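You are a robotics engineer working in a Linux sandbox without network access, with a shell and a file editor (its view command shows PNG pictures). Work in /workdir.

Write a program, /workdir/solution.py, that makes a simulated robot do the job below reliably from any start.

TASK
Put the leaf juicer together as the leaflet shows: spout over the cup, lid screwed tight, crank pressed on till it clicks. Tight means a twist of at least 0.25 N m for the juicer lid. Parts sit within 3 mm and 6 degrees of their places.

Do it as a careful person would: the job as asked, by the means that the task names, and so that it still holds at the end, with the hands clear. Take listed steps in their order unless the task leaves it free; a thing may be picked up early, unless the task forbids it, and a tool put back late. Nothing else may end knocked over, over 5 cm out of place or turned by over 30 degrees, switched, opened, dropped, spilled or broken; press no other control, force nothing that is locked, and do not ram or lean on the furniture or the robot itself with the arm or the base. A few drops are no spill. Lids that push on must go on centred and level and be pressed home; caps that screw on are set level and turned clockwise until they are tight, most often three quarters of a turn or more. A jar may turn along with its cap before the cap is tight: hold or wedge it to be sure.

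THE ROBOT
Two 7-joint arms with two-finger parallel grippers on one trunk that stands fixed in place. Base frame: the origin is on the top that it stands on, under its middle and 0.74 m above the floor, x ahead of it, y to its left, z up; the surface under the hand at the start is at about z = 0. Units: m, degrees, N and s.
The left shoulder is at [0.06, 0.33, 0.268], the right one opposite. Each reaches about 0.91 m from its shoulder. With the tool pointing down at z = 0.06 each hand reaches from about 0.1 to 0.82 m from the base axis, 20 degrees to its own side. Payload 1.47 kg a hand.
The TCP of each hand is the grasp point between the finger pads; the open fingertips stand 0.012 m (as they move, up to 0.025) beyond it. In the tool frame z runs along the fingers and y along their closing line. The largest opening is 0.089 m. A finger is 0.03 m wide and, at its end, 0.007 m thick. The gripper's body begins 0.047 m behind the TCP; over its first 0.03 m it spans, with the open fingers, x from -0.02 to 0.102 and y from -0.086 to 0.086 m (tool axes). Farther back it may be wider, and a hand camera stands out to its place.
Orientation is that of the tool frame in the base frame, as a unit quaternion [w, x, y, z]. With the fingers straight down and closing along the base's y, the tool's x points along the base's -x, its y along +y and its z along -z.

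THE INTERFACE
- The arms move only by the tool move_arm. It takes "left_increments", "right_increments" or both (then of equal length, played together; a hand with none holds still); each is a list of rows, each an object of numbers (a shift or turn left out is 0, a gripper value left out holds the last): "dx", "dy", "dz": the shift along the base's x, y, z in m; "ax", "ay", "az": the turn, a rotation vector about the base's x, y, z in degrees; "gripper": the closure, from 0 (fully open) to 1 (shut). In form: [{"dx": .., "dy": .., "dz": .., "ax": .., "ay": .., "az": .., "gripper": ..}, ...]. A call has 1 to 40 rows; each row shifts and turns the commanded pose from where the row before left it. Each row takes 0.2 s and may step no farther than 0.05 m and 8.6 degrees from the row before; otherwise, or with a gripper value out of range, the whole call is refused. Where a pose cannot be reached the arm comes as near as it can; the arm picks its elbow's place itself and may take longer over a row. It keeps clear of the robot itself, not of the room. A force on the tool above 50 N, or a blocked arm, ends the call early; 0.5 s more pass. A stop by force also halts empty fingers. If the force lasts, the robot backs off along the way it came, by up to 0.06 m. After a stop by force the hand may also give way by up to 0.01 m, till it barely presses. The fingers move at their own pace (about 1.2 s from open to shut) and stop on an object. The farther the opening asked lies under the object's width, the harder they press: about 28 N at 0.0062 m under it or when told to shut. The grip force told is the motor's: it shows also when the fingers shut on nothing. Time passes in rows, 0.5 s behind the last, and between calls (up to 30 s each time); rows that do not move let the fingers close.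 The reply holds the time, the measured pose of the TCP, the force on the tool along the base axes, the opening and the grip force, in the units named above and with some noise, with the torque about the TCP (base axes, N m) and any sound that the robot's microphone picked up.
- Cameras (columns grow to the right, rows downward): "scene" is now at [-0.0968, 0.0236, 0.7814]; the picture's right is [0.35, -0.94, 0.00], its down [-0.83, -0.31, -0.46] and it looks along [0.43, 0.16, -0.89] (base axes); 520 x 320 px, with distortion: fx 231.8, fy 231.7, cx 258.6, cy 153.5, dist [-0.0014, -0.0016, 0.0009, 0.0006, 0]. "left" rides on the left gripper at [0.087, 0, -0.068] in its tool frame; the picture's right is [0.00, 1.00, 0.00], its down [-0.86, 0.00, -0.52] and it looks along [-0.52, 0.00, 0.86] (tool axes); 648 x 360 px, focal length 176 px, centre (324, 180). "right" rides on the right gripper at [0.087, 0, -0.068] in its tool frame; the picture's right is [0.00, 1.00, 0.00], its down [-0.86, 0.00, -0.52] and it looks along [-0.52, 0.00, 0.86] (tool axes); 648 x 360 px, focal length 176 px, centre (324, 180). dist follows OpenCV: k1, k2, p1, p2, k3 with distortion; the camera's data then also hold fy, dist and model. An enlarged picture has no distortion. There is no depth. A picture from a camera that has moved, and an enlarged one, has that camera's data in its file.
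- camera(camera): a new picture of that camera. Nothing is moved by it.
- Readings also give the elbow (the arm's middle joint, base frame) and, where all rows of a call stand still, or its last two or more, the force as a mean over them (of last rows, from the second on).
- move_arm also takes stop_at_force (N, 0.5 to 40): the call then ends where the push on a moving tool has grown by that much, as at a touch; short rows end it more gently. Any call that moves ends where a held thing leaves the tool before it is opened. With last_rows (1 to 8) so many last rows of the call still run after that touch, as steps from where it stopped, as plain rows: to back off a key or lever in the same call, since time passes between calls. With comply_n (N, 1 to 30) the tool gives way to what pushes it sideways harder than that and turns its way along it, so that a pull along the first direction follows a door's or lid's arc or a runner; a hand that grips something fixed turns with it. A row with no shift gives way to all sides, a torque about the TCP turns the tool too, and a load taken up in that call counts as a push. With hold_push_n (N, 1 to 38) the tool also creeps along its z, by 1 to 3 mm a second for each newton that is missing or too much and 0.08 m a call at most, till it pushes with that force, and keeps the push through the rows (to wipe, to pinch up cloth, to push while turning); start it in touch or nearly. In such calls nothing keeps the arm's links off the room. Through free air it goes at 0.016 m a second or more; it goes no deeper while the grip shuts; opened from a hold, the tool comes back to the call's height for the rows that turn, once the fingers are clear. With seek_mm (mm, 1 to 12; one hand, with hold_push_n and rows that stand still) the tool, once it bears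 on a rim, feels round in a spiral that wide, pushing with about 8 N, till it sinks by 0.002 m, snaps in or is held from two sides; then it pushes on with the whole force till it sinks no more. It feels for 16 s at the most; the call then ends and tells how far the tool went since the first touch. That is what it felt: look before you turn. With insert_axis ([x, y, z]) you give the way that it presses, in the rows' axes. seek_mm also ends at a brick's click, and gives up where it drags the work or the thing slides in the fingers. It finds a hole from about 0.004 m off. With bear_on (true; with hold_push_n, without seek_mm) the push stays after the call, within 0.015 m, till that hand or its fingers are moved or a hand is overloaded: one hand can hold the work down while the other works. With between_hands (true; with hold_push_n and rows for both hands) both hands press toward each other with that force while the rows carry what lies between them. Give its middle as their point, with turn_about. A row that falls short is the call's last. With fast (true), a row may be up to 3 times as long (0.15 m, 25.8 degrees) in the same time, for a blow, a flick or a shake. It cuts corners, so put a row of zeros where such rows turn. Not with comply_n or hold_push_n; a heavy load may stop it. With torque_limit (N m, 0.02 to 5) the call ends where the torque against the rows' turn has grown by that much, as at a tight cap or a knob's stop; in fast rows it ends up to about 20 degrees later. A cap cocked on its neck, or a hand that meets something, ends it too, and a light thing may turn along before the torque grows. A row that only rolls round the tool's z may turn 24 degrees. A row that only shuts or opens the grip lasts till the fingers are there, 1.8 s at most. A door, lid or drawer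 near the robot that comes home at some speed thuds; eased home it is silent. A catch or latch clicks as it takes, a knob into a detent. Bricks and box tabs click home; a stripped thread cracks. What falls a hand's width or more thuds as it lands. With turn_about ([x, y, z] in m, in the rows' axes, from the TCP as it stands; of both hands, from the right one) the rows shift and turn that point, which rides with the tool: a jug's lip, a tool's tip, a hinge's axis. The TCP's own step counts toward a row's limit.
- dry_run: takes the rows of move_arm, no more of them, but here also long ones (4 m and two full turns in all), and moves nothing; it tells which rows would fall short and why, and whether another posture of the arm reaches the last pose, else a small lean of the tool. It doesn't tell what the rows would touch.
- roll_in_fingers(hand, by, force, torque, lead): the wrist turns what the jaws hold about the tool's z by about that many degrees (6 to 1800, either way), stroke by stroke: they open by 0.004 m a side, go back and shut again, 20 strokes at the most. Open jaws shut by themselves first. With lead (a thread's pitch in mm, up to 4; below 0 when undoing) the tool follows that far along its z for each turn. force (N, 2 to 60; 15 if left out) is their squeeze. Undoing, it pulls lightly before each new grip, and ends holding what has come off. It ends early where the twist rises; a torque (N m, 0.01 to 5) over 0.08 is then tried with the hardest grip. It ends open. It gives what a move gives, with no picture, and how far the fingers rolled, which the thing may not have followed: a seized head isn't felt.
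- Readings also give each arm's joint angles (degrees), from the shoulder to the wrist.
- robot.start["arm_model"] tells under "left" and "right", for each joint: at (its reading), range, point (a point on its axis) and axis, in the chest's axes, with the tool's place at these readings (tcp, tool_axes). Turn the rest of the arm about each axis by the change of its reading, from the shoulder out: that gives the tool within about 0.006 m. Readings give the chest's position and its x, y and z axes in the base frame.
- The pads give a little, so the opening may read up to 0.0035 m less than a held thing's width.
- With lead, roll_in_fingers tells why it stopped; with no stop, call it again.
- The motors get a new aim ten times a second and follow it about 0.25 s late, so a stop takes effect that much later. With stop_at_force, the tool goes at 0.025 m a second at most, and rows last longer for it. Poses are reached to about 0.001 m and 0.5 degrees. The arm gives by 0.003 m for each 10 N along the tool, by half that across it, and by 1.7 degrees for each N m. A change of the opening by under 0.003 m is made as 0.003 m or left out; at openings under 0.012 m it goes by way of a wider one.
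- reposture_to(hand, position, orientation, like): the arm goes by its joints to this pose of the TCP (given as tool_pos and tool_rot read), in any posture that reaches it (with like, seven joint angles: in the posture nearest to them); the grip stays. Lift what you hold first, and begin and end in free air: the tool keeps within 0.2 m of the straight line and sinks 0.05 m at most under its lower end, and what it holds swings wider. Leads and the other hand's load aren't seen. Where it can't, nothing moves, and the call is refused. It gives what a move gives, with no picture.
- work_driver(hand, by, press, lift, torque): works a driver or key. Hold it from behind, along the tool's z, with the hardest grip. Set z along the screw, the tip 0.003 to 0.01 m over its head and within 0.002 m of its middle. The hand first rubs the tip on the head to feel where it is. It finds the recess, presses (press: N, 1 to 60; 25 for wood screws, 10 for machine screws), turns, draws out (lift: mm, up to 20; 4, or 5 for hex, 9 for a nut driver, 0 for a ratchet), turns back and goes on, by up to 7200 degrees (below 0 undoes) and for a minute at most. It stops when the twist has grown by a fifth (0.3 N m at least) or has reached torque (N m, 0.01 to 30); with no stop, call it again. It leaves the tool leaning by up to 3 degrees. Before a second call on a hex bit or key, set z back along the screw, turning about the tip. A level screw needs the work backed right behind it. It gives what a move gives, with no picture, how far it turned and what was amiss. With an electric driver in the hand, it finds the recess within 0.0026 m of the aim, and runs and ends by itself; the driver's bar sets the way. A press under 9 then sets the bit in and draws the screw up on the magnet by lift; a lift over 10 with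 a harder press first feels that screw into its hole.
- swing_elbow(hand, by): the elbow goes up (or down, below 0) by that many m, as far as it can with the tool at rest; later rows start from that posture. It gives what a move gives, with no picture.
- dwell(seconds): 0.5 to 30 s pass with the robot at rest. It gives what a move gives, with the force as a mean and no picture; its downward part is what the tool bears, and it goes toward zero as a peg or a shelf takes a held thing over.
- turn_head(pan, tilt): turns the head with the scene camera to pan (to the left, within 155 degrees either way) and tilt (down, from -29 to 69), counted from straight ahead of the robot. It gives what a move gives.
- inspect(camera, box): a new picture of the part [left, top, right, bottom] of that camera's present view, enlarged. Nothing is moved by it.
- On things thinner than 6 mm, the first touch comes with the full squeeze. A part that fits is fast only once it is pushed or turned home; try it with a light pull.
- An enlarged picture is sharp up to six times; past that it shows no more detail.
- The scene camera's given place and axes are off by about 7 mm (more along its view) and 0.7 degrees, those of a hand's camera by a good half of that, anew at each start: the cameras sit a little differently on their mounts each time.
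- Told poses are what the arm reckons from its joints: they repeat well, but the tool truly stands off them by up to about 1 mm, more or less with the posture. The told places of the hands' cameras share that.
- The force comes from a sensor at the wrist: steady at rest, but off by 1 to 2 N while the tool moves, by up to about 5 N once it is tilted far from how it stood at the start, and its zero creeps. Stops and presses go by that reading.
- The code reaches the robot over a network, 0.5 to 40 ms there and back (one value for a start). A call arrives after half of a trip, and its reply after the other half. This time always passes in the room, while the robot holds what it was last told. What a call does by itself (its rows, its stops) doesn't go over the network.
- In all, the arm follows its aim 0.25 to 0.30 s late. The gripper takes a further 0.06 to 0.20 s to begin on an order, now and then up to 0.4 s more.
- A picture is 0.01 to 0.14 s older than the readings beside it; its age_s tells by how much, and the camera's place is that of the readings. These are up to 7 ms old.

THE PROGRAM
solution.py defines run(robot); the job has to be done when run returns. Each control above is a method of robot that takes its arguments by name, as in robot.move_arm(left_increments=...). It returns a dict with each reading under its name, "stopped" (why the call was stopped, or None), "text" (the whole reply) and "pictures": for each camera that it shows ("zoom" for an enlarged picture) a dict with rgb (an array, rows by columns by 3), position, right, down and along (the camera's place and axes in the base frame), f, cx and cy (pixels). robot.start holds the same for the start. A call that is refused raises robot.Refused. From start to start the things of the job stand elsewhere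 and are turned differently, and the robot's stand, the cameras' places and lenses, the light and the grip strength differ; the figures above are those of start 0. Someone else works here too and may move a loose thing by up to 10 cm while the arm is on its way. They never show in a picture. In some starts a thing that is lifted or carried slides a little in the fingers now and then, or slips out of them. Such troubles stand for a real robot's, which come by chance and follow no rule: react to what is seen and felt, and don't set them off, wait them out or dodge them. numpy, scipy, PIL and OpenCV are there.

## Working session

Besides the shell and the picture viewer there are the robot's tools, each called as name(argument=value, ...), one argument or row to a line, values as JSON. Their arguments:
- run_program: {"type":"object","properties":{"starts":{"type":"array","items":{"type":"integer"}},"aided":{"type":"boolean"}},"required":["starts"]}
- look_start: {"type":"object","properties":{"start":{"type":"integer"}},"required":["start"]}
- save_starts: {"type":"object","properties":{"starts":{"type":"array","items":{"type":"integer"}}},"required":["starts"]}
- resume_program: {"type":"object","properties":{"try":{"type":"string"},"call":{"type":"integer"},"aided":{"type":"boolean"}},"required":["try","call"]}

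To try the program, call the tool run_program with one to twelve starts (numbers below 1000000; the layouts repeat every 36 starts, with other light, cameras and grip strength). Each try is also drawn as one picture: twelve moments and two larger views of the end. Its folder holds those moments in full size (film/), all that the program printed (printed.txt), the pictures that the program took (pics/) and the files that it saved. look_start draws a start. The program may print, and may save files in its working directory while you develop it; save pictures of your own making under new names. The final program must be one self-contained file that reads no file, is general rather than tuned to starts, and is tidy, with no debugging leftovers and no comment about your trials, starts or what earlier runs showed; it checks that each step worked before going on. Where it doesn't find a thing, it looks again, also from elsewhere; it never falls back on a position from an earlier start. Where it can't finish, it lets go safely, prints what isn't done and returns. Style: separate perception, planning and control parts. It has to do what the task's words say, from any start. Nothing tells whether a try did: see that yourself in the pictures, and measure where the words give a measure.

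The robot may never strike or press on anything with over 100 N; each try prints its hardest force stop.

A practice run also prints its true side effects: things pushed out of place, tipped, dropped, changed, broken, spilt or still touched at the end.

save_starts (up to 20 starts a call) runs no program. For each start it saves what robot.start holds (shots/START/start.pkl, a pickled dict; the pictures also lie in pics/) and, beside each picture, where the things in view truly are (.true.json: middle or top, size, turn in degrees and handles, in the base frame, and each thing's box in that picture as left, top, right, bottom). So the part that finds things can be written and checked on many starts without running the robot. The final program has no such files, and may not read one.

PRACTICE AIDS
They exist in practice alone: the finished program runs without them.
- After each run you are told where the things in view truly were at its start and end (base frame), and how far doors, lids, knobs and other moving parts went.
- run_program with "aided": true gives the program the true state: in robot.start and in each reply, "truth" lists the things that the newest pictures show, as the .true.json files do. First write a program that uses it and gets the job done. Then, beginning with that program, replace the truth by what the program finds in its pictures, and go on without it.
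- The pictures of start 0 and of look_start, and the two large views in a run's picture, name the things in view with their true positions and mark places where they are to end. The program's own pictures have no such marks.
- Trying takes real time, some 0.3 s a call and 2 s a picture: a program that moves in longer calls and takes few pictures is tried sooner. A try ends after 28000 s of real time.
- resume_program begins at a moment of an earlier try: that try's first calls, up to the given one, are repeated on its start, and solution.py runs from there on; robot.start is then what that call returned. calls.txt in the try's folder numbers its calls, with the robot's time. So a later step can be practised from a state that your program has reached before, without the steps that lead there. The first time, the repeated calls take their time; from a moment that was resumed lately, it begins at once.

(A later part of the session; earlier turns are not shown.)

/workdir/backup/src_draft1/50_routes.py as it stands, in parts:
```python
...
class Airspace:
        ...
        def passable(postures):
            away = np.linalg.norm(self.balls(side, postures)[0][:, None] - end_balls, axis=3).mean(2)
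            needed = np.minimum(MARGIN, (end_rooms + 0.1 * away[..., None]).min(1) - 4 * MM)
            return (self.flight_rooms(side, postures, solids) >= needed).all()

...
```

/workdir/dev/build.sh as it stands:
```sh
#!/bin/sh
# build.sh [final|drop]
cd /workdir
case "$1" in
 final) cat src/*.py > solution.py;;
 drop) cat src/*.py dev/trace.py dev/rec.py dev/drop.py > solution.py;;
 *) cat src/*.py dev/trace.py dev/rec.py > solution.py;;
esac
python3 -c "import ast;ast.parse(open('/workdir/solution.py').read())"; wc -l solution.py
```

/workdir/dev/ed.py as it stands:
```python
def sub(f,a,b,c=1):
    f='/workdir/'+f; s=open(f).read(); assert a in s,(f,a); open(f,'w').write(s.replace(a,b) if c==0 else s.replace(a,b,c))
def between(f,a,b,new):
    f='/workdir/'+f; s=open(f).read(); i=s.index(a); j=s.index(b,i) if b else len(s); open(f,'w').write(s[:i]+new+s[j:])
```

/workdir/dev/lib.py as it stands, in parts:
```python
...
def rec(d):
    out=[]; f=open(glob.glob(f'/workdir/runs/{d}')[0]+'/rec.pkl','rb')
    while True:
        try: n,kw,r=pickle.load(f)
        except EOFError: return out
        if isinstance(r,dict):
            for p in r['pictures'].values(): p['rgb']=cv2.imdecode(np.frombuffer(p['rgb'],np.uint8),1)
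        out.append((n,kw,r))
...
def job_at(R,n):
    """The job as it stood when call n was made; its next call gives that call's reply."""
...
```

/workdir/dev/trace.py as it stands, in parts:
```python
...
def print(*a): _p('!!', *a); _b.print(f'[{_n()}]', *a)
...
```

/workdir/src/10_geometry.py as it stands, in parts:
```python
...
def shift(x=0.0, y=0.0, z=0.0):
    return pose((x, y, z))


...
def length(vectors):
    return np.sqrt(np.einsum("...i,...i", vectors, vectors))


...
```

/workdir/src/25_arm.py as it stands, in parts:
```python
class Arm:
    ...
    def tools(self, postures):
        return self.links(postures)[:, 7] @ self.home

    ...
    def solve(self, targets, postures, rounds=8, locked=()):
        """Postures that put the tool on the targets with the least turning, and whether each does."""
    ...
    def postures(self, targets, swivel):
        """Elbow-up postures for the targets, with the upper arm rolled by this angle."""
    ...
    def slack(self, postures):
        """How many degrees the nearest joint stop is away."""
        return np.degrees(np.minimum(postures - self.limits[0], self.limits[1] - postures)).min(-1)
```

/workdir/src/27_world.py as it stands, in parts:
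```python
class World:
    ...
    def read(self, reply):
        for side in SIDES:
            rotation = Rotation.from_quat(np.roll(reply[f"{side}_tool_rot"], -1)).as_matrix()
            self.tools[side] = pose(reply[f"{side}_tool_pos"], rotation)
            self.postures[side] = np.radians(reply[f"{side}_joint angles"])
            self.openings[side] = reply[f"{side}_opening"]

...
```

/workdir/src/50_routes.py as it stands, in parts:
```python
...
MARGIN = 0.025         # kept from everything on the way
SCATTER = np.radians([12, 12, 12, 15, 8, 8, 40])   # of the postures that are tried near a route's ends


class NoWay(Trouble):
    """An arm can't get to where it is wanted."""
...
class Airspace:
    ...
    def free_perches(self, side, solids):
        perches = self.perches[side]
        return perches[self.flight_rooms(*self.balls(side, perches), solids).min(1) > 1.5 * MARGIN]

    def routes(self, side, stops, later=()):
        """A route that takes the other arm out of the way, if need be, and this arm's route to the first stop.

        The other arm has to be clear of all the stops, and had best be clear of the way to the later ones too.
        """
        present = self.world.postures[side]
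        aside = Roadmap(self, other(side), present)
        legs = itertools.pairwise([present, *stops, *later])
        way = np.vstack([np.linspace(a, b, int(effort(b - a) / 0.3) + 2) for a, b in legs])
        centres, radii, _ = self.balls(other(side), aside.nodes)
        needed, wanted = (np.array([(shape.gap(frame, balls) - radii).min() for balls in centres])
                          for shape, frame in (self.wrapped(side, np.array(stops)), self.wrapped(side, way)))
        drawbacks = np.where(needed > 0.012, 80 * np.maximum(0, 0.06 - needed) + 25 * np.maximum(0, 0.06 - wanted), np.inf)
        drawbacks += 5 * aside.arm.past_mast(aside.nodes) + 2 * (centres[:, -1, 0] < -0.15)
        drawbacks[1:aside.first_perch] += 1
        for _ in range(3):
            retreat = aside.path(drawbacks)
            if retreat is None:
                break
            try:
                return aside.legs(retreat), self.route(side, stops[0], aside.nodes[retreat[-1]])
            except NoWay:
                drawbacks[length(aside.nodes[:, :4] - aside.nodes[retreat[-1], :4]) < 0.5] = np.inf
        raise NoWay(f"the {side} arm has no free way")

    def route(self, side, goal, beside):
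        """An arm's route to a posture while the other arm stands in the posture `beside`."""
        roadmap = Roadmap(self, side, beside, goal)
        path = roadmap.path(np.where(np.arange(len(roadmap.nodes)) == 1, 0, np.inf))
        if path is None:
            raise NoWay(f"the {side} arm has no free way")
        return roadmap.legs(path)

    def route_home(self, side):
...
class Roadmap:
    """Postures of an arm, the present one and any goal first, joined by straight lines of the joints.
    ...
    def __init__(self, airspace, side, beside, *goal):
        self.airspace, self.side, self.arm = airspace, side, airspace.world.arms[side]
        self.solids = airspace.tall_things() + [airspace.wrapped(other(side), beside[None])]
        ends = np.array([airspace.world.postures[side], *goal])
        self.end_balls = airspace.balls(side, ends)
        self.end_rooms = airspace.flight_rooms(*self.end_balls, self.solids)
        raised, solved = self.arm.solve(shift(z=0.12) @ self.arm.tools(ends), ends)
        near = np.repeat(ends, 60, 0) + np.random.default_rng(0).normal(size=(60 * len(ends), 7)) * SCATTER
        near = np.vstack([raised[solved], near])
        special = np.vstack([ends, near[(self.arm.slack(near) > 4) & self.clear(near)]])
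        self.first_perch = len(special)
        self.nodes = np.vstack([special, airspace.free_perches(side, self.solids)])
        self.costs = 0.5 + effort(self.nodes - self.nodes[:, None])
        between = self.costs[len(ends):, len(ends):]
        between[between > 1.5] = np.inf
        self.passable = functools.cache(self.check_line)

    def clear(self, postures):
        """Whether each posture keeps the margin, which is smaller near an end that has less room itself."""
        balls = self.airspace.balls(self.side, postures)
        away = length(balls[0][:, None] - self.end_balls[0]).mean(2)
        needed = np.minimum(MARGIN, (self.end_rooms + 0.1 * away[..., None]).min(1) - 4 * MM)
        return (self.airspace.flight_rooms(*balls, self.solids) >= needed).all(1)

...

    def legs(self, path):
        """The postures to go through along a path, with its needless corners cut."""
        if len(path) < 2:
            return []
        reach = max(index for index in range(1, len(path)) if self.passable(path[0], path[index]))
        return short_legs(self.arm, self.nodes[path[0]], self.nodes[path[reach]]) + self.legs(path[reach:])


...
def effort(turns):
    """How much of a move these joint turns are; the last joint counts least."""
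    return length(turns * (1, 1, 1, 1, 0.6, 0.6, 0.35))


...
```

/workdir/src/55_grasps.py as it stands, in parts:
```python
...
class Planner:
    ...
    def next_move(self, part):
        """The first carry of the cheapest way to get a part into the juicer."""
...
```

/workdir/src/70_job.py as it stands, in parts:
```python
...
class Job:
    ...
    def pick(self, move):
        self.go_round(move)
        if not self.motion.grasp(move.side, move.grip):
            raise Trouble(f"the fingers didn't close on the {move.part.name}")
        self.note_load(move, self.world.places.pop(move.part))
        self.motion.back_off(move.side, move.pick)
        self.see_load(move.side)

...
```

```bash
cd /workdir && cat > tmp/e1.py <<'E'
exec(open('dev/ed.py').read())
f='src/50_routes.py'
between(f,'''        raised, solved = self.arm.solve(shift(z=0.12) @ self.arm.tools(ends), ends)''','''    def clear(self, postures):''','''        self.nodes, self.costs = ends, 0.5 + effort(ends - ends[:, None])
        self.passable = functools.cache(self.check_line)
        self.dice = np.random.default_rng(0)
        raised, solved = self.arm.solve(shift(z=0.12) @ self.arm.tools(ends), ends)
        self.add(np.vstack([raised[solved], self.scattered(np.repeat(ends, 60, 0))]))
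        self.first_perch = len(self.nodes)
        self.add(airspace.free_perches(side, self.solids))

    def scattered(self, postures):
        return postures + self.dice.normal(size=postures.shape) * SCATTER

    def add(self, postures):
        """Enters those of these postures that keep the margin. Each is joined to the ends and to its neighbours."""
        known, ends = len(self.nodes), len(self.end_rooms)
        self.nodes = np.vstack([self.nodes, postures[(self.arm.slack(postures) > 4) & self.clear(postures)]])
        costs = 0.5 + effort(self.nodes - self.nodes[:, None])
        between = costs[ends:, ends:]
        between[between > 1.5] = np.inf
        costs[:known, :known] = self.costs
        self.costs = costs

    def bridge(self):
        """Adds postures round the narrowest gaps between the start's part of the map and the goal's."""
        near, far = (self.nodes[np.isfinite(dijkstra(self.costs, indices=end))] for end in (0, 1))
        gaps = effort(near[:, None] - far)
        first, second = np.unravel_index(np.argsort(gaps, axis=None)[:30].repeat(10), gaps.shape)
        line = near[first] + self.dice.random((len(first), 1)) * (far[second] - near[first])
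        self.add(line + 0.6 * (self.scattered(line) - line))

''')
sub(f,'''        path = roadmap.path(np.where(np.arange(len(roadmap.nodes)) == 1, 0, np.inf))
        if path is None:
            raise NoWay(f"the {side} arm has no free way")
        return roadmap.legs(path)
''','''        for _ in range(4):
            path = roadmap.path(np.where(np.arange(len(roadmap.nodes)) == 1, 0, np.inf))
            if path:
                return roadmap.legs(path)
            roadmap.bridge()
        raise NoWay(f"the {side} arm has no free way")
''')
E
python3 tmp/e1.py; sed -n 140,200p src/50_routes.py; cat > tmp/d22.py <<'E'
exec(open('/workdir/dev/lib.py').read())
R=rec('026_start22'); j=job_at(R,165); w=j.world
m=j.planner.next_move(basket); print(m.side,m.cost,m.pick.cost,np.degrees(m.pick.postures), m.pick.tool[:3,3])
b0=Roadmap.bridge
def b(s): b0(s); print('bridge',len(s.nodes))
Roadmap.bridge=b
t=time.time()
r=j.airspace.routes(m.side,m.pick.postures,m.drop.postures); print(time.time()-t)
for x in r: print(np.degrees(x).round())
E
python3 tmp/d22.py; cat tmp/plan.py
```

```text
class Roadmap:
    """Postures of an arm, the present one and any goal first, joined by straight lines of the joints.

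    The other arm stands in the posture `beside`. A line is checked only when a path is to use it.
    """

    def __init__(self, airspace, side, beside, *goal):
        self.airspace, self.side, self.arm = airspace, side, airspace.world.arms[side]
        self.solids = airspace.tall_things() + [airspace.wrapped(other(side), beside[None])]
        ends = np.array([airspace.world.postures[side], *goal])
        self.end_balls = airspace.balls(side, ends)
        self.end_rooms = airspace.flight_rooms(*self.end_balls, self.solids)
        self.nodes, self.costs = ends, 0.5 + effort(ends - ends[:, None])
        self.passable = functools.cache(self.check_line)
        self.dice = np.random.default_rng(0)
        raised, solved = self.arm.solve(shift(z=0.12) @ self.arm.tools(ends), ends)
        self.add(np.vstack([raised[solved], self.scattered(np.repeat(ends, 60, 0))]))
        self.first_perch = len(self.nodes)
        self.add(airspace.free_perches(side, self.solids))

    def scattered(self, postures):
        return postures + self.dice.normal(size=postures.shape) * SCATTER

    def add(self, postures):
        """Enters those of these postures that keep the margin. Each is joined to the ends and to its neighbours."""
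        known, ends = len(self.nodes), len(self.end_rooms)
        self.nodes = np.vstack([self.nodes, postures[(self.arm.slack(postures) > 4) & self.clear(postures)]])
        costs = 0.5 + effort(self.nodes - self.nodes[:, None])
        between = costs[ends:, ends:]
        between[between > 1.5] = np.inf
        costs[:known, :known] = self.costs
        self.costs = costs

    def bridge(self):
        """Adds postures round the narrowest gaps between the start's part of the map and the goal's."""
        near, far = (self.nodes[np.isfinite(dijkstra(self.costs, indices=end))] for end in (0, 1))
        gaps = effort(near[:, None] - far)
        first, second = np.unravel_index(np.argsort(gaps, axis=None)[:30].repeat(10), gaps.shape)
        line = near[first] + self.dice.random((len(first), 1)) * (far[second] - near[first])
        self.add(line + 0.6 * (self.scattered(line) - line))

    def clear(self, postures):
        """Whether each posture keeps the margin, which is smaller near an end that has less room itself."""
        balls = self.airspace.balls(self.side, postures)
        away = length(balls[0][:, None] - self.end_balls[0]).mean(2)
        needed = np.minimum(MARGIN, (self.end_rooms + 0.1 * away[..., None]).min(1) - 4 * MM)
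        return (self.airspace.flight_rooms(*balls, self.solids) >= needed).all(1)

    def check_line(self, first, second):
        return self.clear(joint_line(self.nodes[first], self.nodes[second])).all()

    def path(self, drawbacks):
        """The nodes on the way to the node for which the way's cost and the drawback add up to the least."""
        for _ in range(1500):
            totals, before = dijkstra(self.costs, indices=0, return_predecessors=True)
            if np.isinf(totals + drawbacks).all():
                break
            path = [np.argmin(totals + drawbacks)]
            while path[0] != 0:
left 7.958085129631624 5.763724801303441 [[135.33 -23.38   0.   144.2  -28.47  62.45 -75.57]
 [133.68 -15.81  -0.09 150.47 -33.57  49.87 -68.41]
 [130.97  -3.74   0.17 152.75 -43.63  37.65 -57.24]] [-0.12  0.03  0.07]
bridge 270
1.3873233795166016
[]
[[  98.  -58.   11.  132.    4.   96. -138.]
 [ 138.  -36.    4.  144.  -17.   67.  -90.]
 [ 135.  -23.    0.  144.  -28.   62.  -76.]]
exec(open('/workdir/dev/lib.py').read())
rooms=pickle.load(open('tmp/rooms.pkl','rb'))
def world_for(s):
    st,tr=shot(s); w=World(st); F,LF,B=rooms.get(s+36,rooms[s])
    if s==0: LF=None; B=rooms[0][2]
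    if s in (18,30,34): return None
    if s==5: B=rooms[5][2]; LF=rooms[5][1]
    w.table=F; w.places[leaflet]=truepose(tr['juicer leaflet']) if 'juicer leaflet' in tr else LF; w.places[base]=B
    for n,t in tr.items():
        if 'leaflet' not in n: w.places[NAMES[n]]=truepose(t)
    return w
def simulate(s,verbose=False):
    w=world_for(s)
    if w is None: return
    A=Airspace(w); P=Planner(w,A); log=[]; t0=time.time()
    class L:
        def __call__(self,c,hand=None,like=None,**k):
            w.postures[hand]=np.radians(like); w.tools[hand]=w.arms[hand].tools(w.postures[hand][None])[0]; legs.append(hand[0]); return {'stopped':None}
    M=Motion(L(),w,A); M.check_loads=lambda:None
    for part in PARTS:
        if part not in w.places: log.append(part.name+'?'); w.places[part]=w.places[base]@part.seat_pose; w.fitted.append(part); continue
        for k in range(8):
            legs=[]
            try:
                m=P.next_move(part); w.openings[m.side]=WIDEST
                try: M.travel(m.side,m.pick.postures,m.drop.postures)
                except NoWay: P.spoilt.append((m.side,m.pick.tool)); log.append('noway'); continue
                w.loads[m.side]=(part,inverse(m.hold)); del w.places[part]; w.openings[m.side]=m.grip.width*MM
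                M.travel(m.side,m.drop.postures); del w.loads[m.side]; w.places[part]=m.target
                log.append(f"{part.name[:3]}{'' if m.seats else '*%d'%m.grip.pitch}:{''.join(legs)} {m.pick.cost:.1f}/{m.drop.cost:.1f}")
                if m.seats: break
            except Trouble as e:
                log.append(f'{part.name} FAIL {e}'); w.loads.clear(); w.places[part]=w.places[base]@part.seat_pose; break
        w.fitted.append(part)
    print(s,f'{time.time()-t0:.0f}s',' | '.join(log),flush=True)
if __name__=='__main__':
    for s in eval(sys.argv[1]): simulate(s)
```

```bash
cd /workdir && cat > tmp/e1.py <<'E'
exec(open('dev/ed.py').read())
f='src/50_routes.py'
sub(f,'''        for _ in range(4):
            path = roadmap.path(np.where(np.arange(len(roadmap.nodes)) == 1, 0, np.inf))
            if path:
                return roadmap.legs(path)
            roadmap.bridge()
        raise NoWay(f"the {side} arm has no free way")
''','''        path = roadmap.path([np.inf, 0])
        if path is None:
            raise NoWay(f"the {side} arm has no free way")
        return roadmap.legs(path)
''')
between(f,'''    def bridge(self):''','''    def clear(self, postures):''','''    def bridge(self, wanted):
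        """Adds postures round the narrowest gaps between the start's part of the map and that of the wanted nodes."""
        near, far = (self.nodes[np.isfinite(dijkstra(self.costs, indices=ends, min_only=True))] for ends in ([0], wanted))
        gaps = effort(near[:, None] - far)
        first, second = np.unravel_index(np.argsort(gaps, axis=None)[:30].repeat(10), gaps.shape)
        line = near[first] + self.dice.random((len(first), 1)) * (far[second] - near[first])
        self.add((line + self.scattered(line)) / 2)

''')
between(f,'''    def path(self, drawbacks):''','''    def legs(self, path):''','''    def path(self, drawbacks):
        """The nodes on the way to that of the first nodes for which the way's cost and the drawback add up to the least."""
        wanted, bridges = np.flatnonzero(np.isfinite(drawbacks)), 0
        for _ in range(2000 if len(wanted) else 0):
            totals, before = dijkstra(self.costs, indices=0, return_predecessors=True)
            totals = totals[:len(drawbacks)] + drawbacks
            if np.isinf(totals).all():
                if bridges == MOST_BRIDGES:
                    break
                self.bridge(wanted)
                bridges += 1
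                continue
            path = [np.argmin(totals)]
            while path[0] != 0:
                path.insert(0, before[path[0]])
            blocked = [(a, b) for a, b in itertools.pairwise(path) if not self.passable(a, b)]
            if not blocked:
                return path
            for a, b in blocked:
                self.costs[a, b] = self.costs[b, a] = np.inf
        return None

''')
sub(f,'''   # of the postures that are tried near a route's ends
''','''   # of the postures that are tried near a route's ends
MOST_BRIDGES = 3
''')
sub(f,'''                drawbacks[length(aside.nodes[:, :4] - aside.nodes[retreat[-1], :4]) < 0.5] = np.inf''','''                drawbacks[length(aside.nodes[:len(drawbacks), :4] - aside.nodes[retreat[-1], :4]) < 0.5] = np.inf''')
E
python3 tmp/e1.py; sed -i 's/def b(s): b0(s)/def b(s,w): b0(s,w)/' tmp/d22.py; python3 tmp/d22.py; (python3 tmp/plan.py "range(0,18)" > tmp/p1.txt &  python3 tmp/plan.py "range(18,36)" > tmp/p2.txt; wait); cat tmp/p1.txt tmp/p2.txt | cut -c1-230
```

```text
left 7.958085129631624 5.763724801303441 [[135.33 -23.38   0.   144.2  -28.47  62.45 -75.57]
 [133.68 -15.81  -0.09 150.47 -33.57  49.87 -68.41]
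 [130.97  -3.74   0.17 152.75 -43.63  37.65 -57.24]] [-0.12  0.03  0.07]
bridge 268
1.5176200866699219
[]
[[  98.  -56.    9.  133.    2.   95. -136.]
 [ 129.  -36.   14.  142.  -14.   65.  -85.]
 [ 135.  -23.    0.  144.  -28.   62.  -76.]]
0 4s cup:lrl 0.0/0.0 | sie:ll 0.0/0.0 | bow:lrr 0.0/0.0 | bas:rlll 1.1/0.4 | sea:lrr 0.0/0.0 | aug:rlll 0.1/0.0 | lid:ll 0.0/0.0 | cra*65:rrr 0.4/1.1 | cra:rll 0.0/0.0
1 4s cup:rr 0.6/1.1 | sie:rr 0.4/1.0 | bow:rrll 0.1/0.0 | bas:ll 0.0/0.0 | sea:lrrrrrr 0.0/0.2 | aug:rlrll 0.0/0.0 | lid:lrr 0.0/0.5 | cra*65:lrrr 0.4/1.1 | cra:rrr 0.0/0.0
2 4s cup:rr 0.4/0.4 | sie:rr 0.0/0.1 | bow:rlrl 0.0/0.0 | bas:rlll 0.5/0.4 | sea:ll 0.0/0.0 | aug:lll 0.0/0.0 | lid:lrrr 0.0/0.0 | cra*65:rrr 0.4/1.2 | cra:rll 0.0/0.0
3 7s cup:lrrl 0.0/5.2 | sie:ll 0.0/5.0 | bow:ll 0.0/0.1 | bas:ll 0.0/0.0 | sea:lrrrrrr 0.1/0.4 | aug:lrr 0.0/0.2 | lid:rr 0.6/0.6 | cra*65:rrrrr 0.4/1.1 | cra:rlllrll 0.0/0.0
4 8s cup:rr 0.0/0.1 | sie:rr 0.0/0.1 | bow:rlrl 0.0/0.0 | bas:lrr 0.0/0.0 | sea:llllrr 1.1/0.0 | aug:rr 2.1/0.0 | lid:rr 0.0/0.0 | cra*65:rrr 0.4/1.1 | cra:rrr 0.0/0.0
5 12s cup:ll 1.0/0.4 | sie:lllrrr 0.6/0.5 | bow:rlllll 0.0/0.0 | bas:lrr 0.0/0.0 | sea:rrr 0.0/0.0 | aug:rrr 0.0/0.0 | lid:llrrr 0.8/0.0 | cra*-115:rrrrrrr 4.8/0.4 | cra*65:rrr 0.4/1.1 | cra:rrr 0.0/0.0
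6 4s cup:rr 0.4/0.4 | sie:rr 0.0/0.1 | bow:lrr 0.0/0.1 | bas:lrr 0.4/0.4 | sea:lrr 0.0/0.0 | aug:rrr 0.2/0.0 | lid:rr 0.0/0.0 | cra*65:rrrr 0.4/1.1 | cra:lrr 0.0/0.0
7 5s cup:rr 0.0/0.1 | sie:lrr 0.0/0.1 | bow:rrll 0.0/0.0 | bas:ll 0.0/0.0 | sea:lrrrr 0.0/0.0 | aug:rrr 0.0/0.0 | lid:rr 0.0/0.0 | cra*65:lrr 0.4/1.1 | cra:rllll 0.0/0.0
8 5s cup:rlr 0.0/0.0 | sie:rrrrr 3.9/0.5 | bow:rr 0.0/0.0 | bas:rllll 0.0/0.0 | sea:ll 0.0/0.0 | aug:rll 0.0/0.0 | lid:lll 0.1/0.0 | cra:lrr 1.2/0.4
9 4s cup:rr 0.0/0.1 | sie:rr 0.0/0.1 | bow:lrr 0.0/0.1 | bas:rr 0.0/0.0 | sea:rrlll 1.1/0.0 | aug:ll 0.0/0.0 | lid:lrrr 0.0/0.0 | cra*65:rrr 3.1/1.2 | cra:lrrr 0.0/0.0
10 8s cup:rlr 0.0/0.3 | sie:lrr 0.1/0.2 | bow:rrll 0.4/0.4 | basket? | sea*-25:lll 0.5/0.4 | sea:lrlr 0.0/0.6 | aug:rllrl 0.4/0.4 | lid*-25:lrll 4.9/0.4 | lid:ll 0.0/2.4 | cra*65:lrl 3.1/1.1 | cra:ll 0.0/3.5
11 8s cup:rr 0.1/0.2 | sie:rr 0.0/0.1 | bow:rr 0.0/0.3 | bas:rr 0.0/0.1 | sea:rll 0.0/0.0 | aug:lrr 0.0/0.0 | lid:rr 0.0/0.1 | cra*90:rrr 0.5/0.5 | cra*65:lrrr 0.4/1.1 | cra:rrr 0.0/0.0
12 9s cup:rlr 0.1/0.0 | sie:rr 0.0/0.0 | bow:rll 0.0/0.0 | bas:ll 0.0/0.0 | sea:ll 0.0/0.0 | aug:ll 0.1/0.0 | lid*25:ll 2.5/0.4 | lid:ll 0.0/0.0 | cra*90:rll 0.0/0.0 | cra*65:lrrr 0.4/1.1 | cra:lrrlr 0.4/0.5
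13 10s cup:lrrr 0.4/1.0 | sie:rrllrrrrrrr 5.5/0.8 | bow:rlr 0.0/0.2 | basket? | sea:rrr 0.0/0.0 | aug:rlll 0.0/0.0 | lid:lll 1.7/0.2 | cra:rllll 1.2/0.0
14 8s cup:lrr 1.3/0.5 | sie:rr 0.0/0.0 | bow:rll 0.0/0.0 | bas:ll 0.0/0.0 | sea:ll 0.0/0.0 | aug:lll 0.2/0.0 | lid:rlll 0.1/0.0 | cra*90:ll 0.0/0.0 | cra*65:lrrr 0.4/1.1 | cra:llrrrr 0.0/0.4
15 6s cup:lrl 0.0/0.1 | sie:lrr 0.0/0.1 | bow:lrr 0.0/0.1 | bas:rrrrr 3.9/0.4 | sea:rr 0.0/0.0 | aug:rrr 0.0/0.0 | lid:rr 0.0/0.0 | cra*65:rrr 0.4/1.1 | cra:lrrr 0.0/0.0
16 8s cup:rlr 0.4/0.5 | sie:lrr 0.1/0.2 | bow*-25:rlll 0.5/0.4 | bow:rll 0.4/0.5 | bas:lll 0.4/0.4 | sea:ll 0.4/1.4 | aug:lll 0.4/0.4 | lid:llrlrr 0.3/1.4 | cra*65:rlrr 0.4/1.1 | cra:rrlr 0.0/3.3
17 5s cup:lrr 0.2/0.0 | sie:rrr 0.4/0.4 | bow:llrr 0.1/0.0 | bas:rlr 0.2/0.0 | sea:rll 0.0/0.0 | aug:lll 0.1/0.0 | lid:ll 0.0/0.0 | cra*65:lrrr 0.4/1.2 | cra:lrr 0.0/0.1
19 5s cup:rlrll 0.8/0.4 | sieve? | bow:llrrrlr 0.0/0.0 | bas:rr 0.0/0.0 | sea:lrr 0.0/0.0 | aug:llrrr 3.5/0.4 | lid:rrlllll 1.6/0.0 | cra*65:rrlll 1.0/1.1 | cra:lrr 0.0/0.0
20 8s cup:rlr 0.0/0.0 | sie:rllrr 0.0/0.0 | bow:rll 0.0/0.0 | bas:lrl 0.4/0.4 | sea:ll 0.0/0.0 | aug:ll 0.0/0.0 | lid:ll 0.0/0.0 | cra*65:lll 0.4/1.1 | cra:ll 0.0/0.0
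21 6s cup:lrrr 0.0/0.0 | sie:rlllllrl 0.0/0.0 | bow:lrr 0.0/0.0 | bas:rll 0.0/0.0 | sea:ll 0.5/0.0 | aug:lrrlrr 1.4/0.4 | lid:rlll 1.3/0.0 | cra*65:lrr 0.4/1.1 | cra:lrrr 0.0/0.1
22 4s cup:lrl 0.0/0.0 | sie:llrr 0.4/0.4 | bow:lrr 0.0/1.0 | basket? | sea:rrllll 3.5/0.0 | aug:llll 3.4/0.4 | lid:lrll 0.2/0.0 | cra:llll 1.2/0.0
23 6s cup:lrrr 0.4/0.5 | sie:rr 0.0/0.0 | bow:rlll 0.0/0.2 | bas:ll 0.0/0.1 | sea:llrrrr 0.4/0.0 | aug:rlrr 0.0/0.0 | lid:rrlll 0.1/0.1 | cra*65:lrrrrrr 4.6/1.5 | cra:rllll 0.2/0.0
24 4s cup:rr 0.1/0.2 | sie:rr 0.0/0.1 | bow:rr 0.0/0.3 | bas:rrr 0.8/0.4 | sea:lrr 0.0/0.0 | aug:rr 0.3/0.0 | lid:rr 0.0/0.1 | cra*65:rrr 0.4/1.3 | cra:rrr 0.0/0.0
25 4s cup:rlr 0.6/0.0 | sie:rr 0.0/0.0 | bow:rr 0.0/0.0 | bas:rllll 0.6/0.4 | sea:lll 1.6/0.0 | aug:ll 0.0/0.0 | lid:lrlr 0.0/0.2 | cra*65:rlllll 0.4/1.1 | cra:lll 0.0/0.0
26 7s cup:ll 0.0/1.0 | sie:llrrr 0.4/0.5 | bow:rll 0.0/0.0 | bas:ll 0.0/0.0 | sea:ll 0.0/0.0 | aug:rll 0.0/0.0 | lid:lrrrlrr 5.6/0.2 | cra*65:rllllllrl 0.4/1.1 | cra:rll 0.2/0.0
27 5s cup:lrr 1.4/2.6 | sie:rr 0.4/1.2 | bow:rll 0.0/0.0 | bas:lrrrrrr 0.1/0.1 | sea:rlrr 1.4/0.0 | aug:rr 0.0/0.0 | lid:rrr 2.7/0.0 | cra*65:rrr 0.4/1.1 | cra:rlrll 0.0/0.2
28 7s cup:lrl 0.0/0.2 | sie:rll 0.0/0.1 | bow:ll 0.7/0.4 | bas:ll 0.8/0.0 | sea:lrrr 0.0/0.0 | aug:lrr 0.4/0.0 | lid*-25:rrr 0.4/0.4 | lid:rrr 0.0/0.0 | cra*65:rr 0.7/1.1 | cra:lrrr 0.0/0.0
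29 4s cup:rlr 0.0/0.0 | sie:lrrrr 1.9/0.5 | bow:rlll 0.0/0.0 | bas:ll 0.0/0.0 | sea:ll 0.0/0.0 | aug:ll 0.4/0.4 | lid:rllll 0.0/0.0 | cra*65:lrl 0.4/1.1 | cra:rlll 0.7/0.0
31 5s cup:rlrl 0.0/0.0 | sie:lrr 0.0/0.0 | bow:rr 0.0/0.0 | bas:rr 0.0/0.0 | sea:rr 0.0/0.0 | aug:rr 0.0/0.0 | lid:rrr 0.0/0.0 | cra:rrrr 1.2/0.0
32 5s cup:rr 0.4/0.5 | sie:rll 0.0/0.0 | bow:ll 0.6/0.4 | bas:lll 0.1/0.0 | sea:ll 0.0/0.0 | aug:lll 0.4/0.4 | lid:rll 0.0/0.0 | cra*65:rllll 0.4/1.1 | cra:rrll 0.0/0.0
33 4s cup:rll 0.4/0.7 | sie:lrr 0.0/0.0 | bow:rll 0.0/0.0 | bas:ll 0.0/0.0 | sea:ll 0.0/0.0 | aug:ll 0.0/0.0 | lid:llrlrr 0.1/0.3 | cra*65:lrrr 0.4/1.1 | cra:rrr 1.5/0.5
35 4s cup:rlr 0.0/0.0 | sie:rr 0.0/0.0 | bow:lrrlr 0.8/0.7 | bas:rll 0.0/0.0 | sea:ll 0.0/0.0 | aug:ll 0.0/0.0 | lid:lllrrr 1.0/0.2 | cra*65:lrrr 1.0/1.1 | cra:rr 0.0/0.5
```

```bash
cd /workdir && dev/build.sh && dev/t 026_start0 355 400 | cut -c1-220; dev/t 026_start11 335 360 | cut -c1-220
```

```text
2528 solution.py
[357] identify left auger [287.5 401.4] -> ('auger', '[327.7 367.4  17.6] yaw -130 tilt 90.0') (aug 90 0.80) 
[363]   locate auger agr 0.89 v1.0 d [-0.7  1.   1.1] [0.  0.  0.2] [327.1 368.3  18.7] yaw -130 tilt 90.0
[365] !! Trouble: the fingers didn't get round the auger.
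[367] plan auger right pitch 0 0 from giver 115 [250. 150. 300.] yaw -89 tilt 90.0 seat cost 8.6 (1.2 0.0) 1.7s
[369]   go left 1 [  2. -26.   0. 143. -15.  83. 147.] off 2
[372] identify left auger [287.  402.3] -> ('auger', '[327.9 367.4  17.6] yaw -130 tilt 90.0') (aug 90 0.82) 
[378]   locate auger agr 0.76 v1.0 d [0.1 0.6 0.6] [0.  0.  0.1] [328.  368.1  18.2] yaw -130 tilt 89.9
[384]   load auger agr 0.83 v1.0 d [ 0.3  0.  -0.4] [-0.1 -0.5  0.5] [328.2 369.3 195.6] yaw -131 tilt 90.7
[387]    reply reposture_to {'hand': 'left'} ['heard: thud', 'stopped (left hand): the held thing left the tool; the commanded pose is now the measured one']
[387] !! Trouble: the auger slipped out of the fingers.
[392]   go left 1 [-10. -34.   0. 126.  -0.  88. -65.] off 1
[395] identify left auger [82.1 15. ] -> ('auger', '[47.8 52.2 17.6] yaw 39 tilt 90.0') (aug 90 0.76) 
[395] !! Trouble: neither hand can bring the auger to its place.
[397]   go left 1 [-10. -52.   0. 135.  -0.  97. -65.] off 1
[399]   go right 2 [ 90.  -7.   0. 103.  -0.  84.  -0.] off 0
[343]    reply roll_in_fingers {'hand': 'right', 'by': 120.0, 'force': 25, 'torque': 0.4, 'lead': 4} ['fingers rolled: 15.0', 'strokes: 2', 'stopped: the twist at the wrist rose to the torque asked fo
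[348]   locate lid agr 0.75 v0.9 d [-0.1  1.   0.2] [-0.  -0.1  1.4] [ 293.9 -310.2  136.2] yaw 47 tilt 0.1
[348]   locate lid agr 0.87 v0.9 d [-0.2  1.1 -0. ] [0.1 0.  7.5] [ 293.8 -310.1  136. ] yaw 53 tilt 0.1
[348] !! Trouble: neither hand can bring the crank to its place.
[350]   go left 1 [50. 23.  0. 64.  0. 92. 65.] off 3
[353] identify left crank [ 147.3 -626.6] -> ('crank', '[ 200.6 -650.1   11. ] yaw 136 tilt 90.0') (cra 90 0.39) (cra 90 0.37) (cra 90 0.35) (cra 90 0.33) NO
[355]   go left 1 [ 30.  -7.   0. 103.   0.  84.   0.] off 2
[356]   go right 1 [ 30. -34.   0. 126.  -0.  88.  65.] off 1
[359] identify right crank [ 172.2 -413.6] -> ('crank', '[ 195.4 -444.9   11. ] yaw 164 tilt 90.0') (cra 90 0.62) 
[359] plan crank right pitch 90 90 stage [ 322.2 -149.8   11. ] yaw 120 tilt 90.0 cost 11.8 (0.5 0.5) 2.0s
```

run_program(
  starts=[22,10,13,19],
)

```text
start 22: the program ran to its end; ended at 744 s after 500 calls; force stops 0; side effects: none; picture: runs/027_start22/film.png
truly, at the start (base frame, m): juice cup middle [0.307, -0.151, 0.026], turned -83.0 degrees; foam sieve middle [0.496, -0.519, 0.012], turned -48.0 degrees; spouted bowl middle [0.114, 0.12, 0.035], turned 80.0 degrees; seal ring middle [0.028, -0.209, 0.005], turned -63.0 degrees; juicer auger middle [-0.022, -0.124, 0.053], turned 162.0 degrees; juicer lid middle [0.404, -0.271, 0.022], turned 62.0 degrees; juicer crank middle [0.562, -0.626, 0.011], turned 33.0 degrees; juicer leaflet middle [0.577, -0.055, 0.133], turned -36.0 degrees
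truly, at the end (base frame, m): juice cup middle [0.268, -0.284, 0.038], turned 158.0 degrees; foam sieve middle [0.268, -0.284, 0.062], turned -8.0 degrees; spouted bowl middle [0.233, -0.25, 0.113], turned -45.0 degrees; strainer basket middle [0.221, -0.239, 0.127], turned 145.0 degrees; seal ring middle [0.222, -0.239, 0.153], turned -33.0 degrees; juicer auger middle [0.222, -0.24, 0.152], turned 113.0 degrees; juicer lid middle [0.222, -0.239, 0.157], turned 66.0 degrees; juicer crank middle [0.245, -0.263, 0.211], turned -45.0 degrees
[97] Trouble: the sieve isn't under the hand.
[192] Trouble: the basket slipped out of the fingers.
[235]    [refused] reposture_to it found no way there; nothing moved
[236] Trouble: the left arm was stopped on its way.
[240]    [refused] reposture_to it found no way there; nothing moved
[241] Trouble: the left arm was stopped on its way.
[244]    [refused] reposture_to it found no way there; nothing moved
[245] Trouble: the left arm was stopped on its way.
[249]    [refused] reposture_to it found no way there; nothing moved
[305] Trouble: the auger slipped out of the fingers.
[499] The juicer is put together.
[500] cpu 88.8

start 10: the program ran to its end; ended at 622 s after 429 calls; force stops 0; side effects: none; picture: runs/027_start10/film.png
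truly, at the start (base frame, m): juice cup middle [0.299, 0.068, 0.026], turned 165.0 degrees; foam sieve middle [0.099, 0.128, 0.012], turned -104.0 degrees; spouted bowl middle [0.329, 0.421, 0.035], turned 4.0 degrees; seal ring middle [0.207, 0.453, 0.005], turned 50.0 degrees; juicer auger middle [0.331, 0.557, 0.053], turned -176.0 degrees; juicer lid middle [0.008, 0.221, 0.022], turned -107.0 degrees; juicer crank middle [0.307, 0.322, 0.011], turned 98.0 degrees; juicer leaflet middle [0.519, 0.352, 0.133], turned -99.0 degrees
truly, at the end (base frame, m): juice cup middle [0.188, 0.209, 0.038], turned 60.0 degrees; foam sieve middle [0.188, 0.209, 0.062], turned 122.0 degrees; spouted bowl middle [0.189, 0.259, 0.113], turned -90.0 degrees; juicer auger middle [0.19, 0.274, 0.152], turned -101.0 degrees; juicer lid middle [0.189, 0.275, 0.157], turned -100.0 degrees; juicer crank middle [0.19, 0.242, 0.211], turned -90.0 degrees; juicer leaflet middle [0.519, 0.352, 0.133], turned -99.0 degrees
[428] The juicer is put together.
[429] cpu 34.4

start 13: the program ran to its end; ended at 558 s after 396 calls; force stops 0; side effects: none; picture: runs/027_start13/film.png
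truly, at the start (base frame, m): juice cup middle [0.164, -0.146, 0.026], turned -125.0 degrees; foam sieve middle [-0.014, 0.228, 0.012], turned 169.0 degrees; spouted bowl middle [0.303, 0.078, 0.035], turned -53.0 degrees; seal ring middle [0.356, 0.153, 0.005], turned -48.0 degrees; juicer auger middle [0.47, 0.553, 0.053], turned 49.0 degrees; juicer lid middle [0.08, 0.09, 0.022], turned -172.0 degrees; juicer crank middle [-0.057, 0.067, 0.011], turned 41.0 degrees
truly, at the end (base frame, m): juice cup middle [0.21, 0.227, 0.038], turned 9.0 degrees; foam sieve middle [0.209, 0.227, 0.062], turned -26.0 degrees; spouted bowl middle [0.246, 0.262, 0.113], turned -133.0 degrees; strainer basket middle [0.258, 0.273, 0.127], turned -64.0 degrees; seal ring middle [0.257, 0.274, 0.153], turned 17.0 degrees; juicer auger middle [0.257, 0.273, 0.152], turned 6.0 degrees; juicer lid middle [0.257, 0.274, 0.157], turned 173.0 degrees; juicer crank middle [0.233, 0.249, 0.211], turned -136.0 degrees
[395] The juicer is put together.
[396] cpu 32.2

start 19: the program ran to its end; ended at 611 s after 420 calls; force stops 0; side effects: none; picture: runs/027_start19/film.png
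truly, at the start (base frame, m): juice cup middle [0.189, -0.348, 0.026], turned 118.0 degrees; spouted bowl middle [0.076, 0.137, 0.035], turned -136.0 degrees; strainer basket middle [0.192, 0.104, 0.031], turned 159.0 degrees; seal ring middle [0.232, 0.204, 0.005], turned -25.0 degrees; juicer auger middle [-0.04, 0.135, 0.053], turned 125.0 degrees; juicer lid middle [0.032, -0.145, 0.022], turned 119.0 degrees; juicer crank middle [0.349, -0.324, 0.011], turned -160.0 degrees; juicer leaflet middle [0.526, -0.026, 0.133], turned -96.0 degrees
truly, at the end (base frame, m): juice cup middle [0.188, -0.092, 0.038], turned 13.0 degrees; foam sieve middle [0.188, -0.092, 0.062], turned 114.0 degrees; spouted bowl middle [0.188, -0.041, 0.113], turned -90.0 degrees; juicer auger middle [0.188, -0.025, 0.152], turned 140.0 degrees; juicer lid middle [0.188, -0.025, 0.157], turned 139.0 degrees; juicer crank middle [0.189, -0.059, 0.211], turned -89.0 degrees; juicer leaflet middle [0.526, -0.026, 0.133], turned -96.0 degrees
[367]    [refused] reposture_to it found no way there; nothing moved
[419] The juicer is put together.
[420] cpu 34.3
```

```bash
cd /workdir && dev/t 027_start22 155 262 | cut -c1-220;  dev/t 027_start19 358 375 | cut -c1-220; sed -n 230,250p runs/027_start22/calls.txt | cut -c1-260
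```

```text
[155]   go right 1 [ 30. -64.   0. 161.  -0.  82. 120.] off 0
[157]   load bowl agr 0.86 v1.0 d [-0.8  0.   0. ] [ 0.   0.5 -2.4] [ 221.1 -236.7  161.8] yaw -43 tilt 0.5
[161]   load bowl agr 0.89 v1.0 d [ 0.1 -0.  -0.1] [ 0.   0.1 -0.1] [ 220.4 -236.1   94.8] yaw -45 tilt 0.1
[161]   locate base agr 0.85 v0.3 d [ 0.1  0.4 -0.1] [0. 0. 0.] [ 221.3 -236.3   -0.1] yaw -45 tilt 0.1
[163]   touched 4.6 above target [ 221.4 -236.8   78.6] yaw -45 tilt 0.3
[168]   locate bowl agr 0.91 v1.0 d [-0.2  0.1  0.1] [ 0.3 -0.   0.3] [ 221.1 -236.2   78.1] yaw -45 tilt 0.3
[168]   locate bowl agr 0.90 v1.0 d [-0.2  0.1  0.2] [ 0.4 -0.   0.3] [ 221.1 -236.2   78.2] yaw -45 tilt 0.4
[168] plan basket left pitch -25 0 seat cost 7.7 (5.7 0.5) 2.1s
[173]   go left 4 [135. -23.   0. 144. -28.  62. -75.] off 4
[176] identify left basket [-113.6   22.4] -> ('basket', '[-107.    25.9    0. ] yaw -0 tilt 0.0') (bas 0 0.75) 
[182]   locate basket agr 0.68 v1.0 d [ 0.2 -0.5  0.1] [0.2 0.1 0. ] [-106.7   25.4    0.1] yaw -0 tilt 0.3
[188]   load basket agr 0.74 v1.0 d [-0.1 -0.2 -0.6] [0.  0.6 0.1] [-106.9   26.3  147.5] yaw -0 tilt 0.6
[189]   go right 1 [ 30.  -7.   0. 103.  -0.  84. 135.] off 2
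[192]    reply reposture_to {'hand': 'left'} ['heard: thud', 'stopped (left hand): the held thing left the tool; the commanded pose is now the measured one']
[192] !! Trouble: the basket slipped out of the fingers.
[195]   go left 1 [  90.  -52.    0.  135.   -0.   97. -135.] off 0
[198] identify left basket [ 89.8 124.9] -> ('basket', '[ 88.6 124.2   0. ] yaw -0 tilt 0.0') (bas 0 0.85) (bas 180 0.68) 
[198] plan basket right pitch 0 0 seat cost 1.7 (0.2 0.5) 0.5s
[200]   go left 1 [ 30. -52.   0. 135.  -0.  97.  65.] off 1
[202]   go right 2 [ 86.  -2.   0. 120.   0.  62. 131.] off 4
[205] identify right basket [ 88.6 124.2] -> ('basket', '[ 86.5 124.1   0. ] yaw 0 tilt 0.0') (bas 0 0.79) (bas 180 0.66) 
[211]   locate basket agr 0.80 v1.0 d [ 1.2 -0.9  0.7] [0.  0.1 0. ] [ 87.7 123.2   0.7] yaw 0 tilt 0.1
[217]   load basket agr 0.80 v1.0 d [ 0.3  0.3 -0.8] [ 0.1 -0.2  0. ] [ 87.7 122.9 149.3] yaw 0 tilt 0.2
[218]   go right 1 [ 30. -62.   0. 156.  -0.  87. 120.] off 3
[220]   load basket agr 0.79 v1.0 d [ 0.1 -0.  -0.1] [-0.   0.2 -0. ] [ 221.3 -236.8  187.6] yaw -45 tilt 0.2
[224]   load basket agr 0.82 v1.0 d [-0.  0. -0.] [ 0.1  0.  -0. ] [ 221.2 -236.6  152.9] yaw -45 tilt 0.2
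[224]   locate bowl agr 0.87 v0.6 d [0.4 0.  0.1] [ 0. -0. -0.] [ 221.5 -236.2   78.1] yaw -45 tilt 0.1
[226]   touched 5.3 above target [ 221.  -234.8   98.3] yaw -45 tilt 0.2
[231]   locate basket agr 0.79 v0.8 d [-0.2  0.2  0.1] [ 0.3 -0.3 -0. ] [ 221.3 -235.9   97.1] yaw -45 tilt 0.4
[231]   locate basket agr 0.82 v0.8 d [-0.3 -0.9  0.4] [-0.6 -0.2  0. ] [ 221.3 -237.1   97.4] yaw -45 tilt 0.6
[231] plan seal ring left pitch 0 0 seat cost 3.9 (2.9 0.0) 0.3s
[234]   go right 2 [-110.   23.    0.   64.    0.   92.  135.] off 4
[235] !!    [refused] reposture_to it found no way there; nothing moved
[236] !! Trouble: the left arm was stopped on its way.
[237] plan seal ring left pitch 0 0 seat cost 5.3 (4.4 0.0) 0.3s
[240] !!    [refused] reposture_to it found no way there; nothing moved
[241] !! Trouble: the left arm was stopped on its way.
[242] plan seal ring left pitch 0 0 seat cost 9.5 (8.9 0.0) 2.8s
[244] !!    [refused] reposture_to it found no way there; nothing moved
[245] !! Trouble: the left arm was stopped on its way.
[246] plan seal ring left pitch 0 0 seat cost 11.1 (10.4 0.0) 2.8s
[249] !!    [refused] reposture_to it found no way there; nothing moved
[250]   go left 2 [ 93.  11.   0. 109.  -0.  60.  78.] off 1
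[253] identify left seal ring [  25.5 -207.6] -> ('seal ring', '[  28.9 -208.2    0. ] yaw -0 tilt 0.0') (sea 0 0.91) 
[259]   locate seal ring agr 0.71 v0.9 d [ 0.9 -0.3 -0.9] [ 0.1 -0.   0. ] [  29.8 -208.5   -0.9] yaw 0 tilt 0.1
[359]   locate crank agr 0.75 v1.0 d [ 0.3 -0.7 -0.2] [ 0.4  0.1 -0.1] [ 386.2 -330.8   10.8] yaw -159 tilt 89.6
[365]   load crank agr 0.78 v0.9 d [-0.1  0.1 -0. ] [-0.4  0.4  0. ] [ 385.7 -330.7  188.5] yaw -159 tilt 89.4
[366]   go right 1 [ 30.  -7.   0. 103.   0.  84.  -0.] off 0
[367] !!    [refused] reposture_to it found no way there; nothing moved
[369]   go left 2 [ 69.  27.   0.  89. -84.  35. 102.] off 0
[371]   load crank agr 0.80 v0.9 d [-0.1  0.   0.1] [ 0.   0.  -0.1] [ 379.2 -398.7  264.2] yaw 59 tilt 0.7
[373]   touched 3.8 above target [ 379.3 -399.3    1.2] yaw 60 tilt 0.3
[375] plan crank right pitch 0 0 seat cost 1.1 (0.0 0.0) 0.0s
230 287.8 s dwell
231 287.8 s inspect
232 289.2 s move_arm
233 291.5 s reposture_to
234 293.5 s reposture_to
235 299.5 s move_arm
236 300.2 s move_arm
237 301.3 s move_arm
238 302.8 s reposture_to
239 309.3 s move_arm
240 310.1 s move_arm
241 313.7 s move_arm
242 314.7 s move_arm
243 315.4 s move_arm
244 319.0 s move_arm
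245 322.1 s reposture_to
246 324.1 s move_arm
247 325.1 s dwell
248 325.1 s camera
249 325.4 s inspect
250 327.3 s move_arm
```

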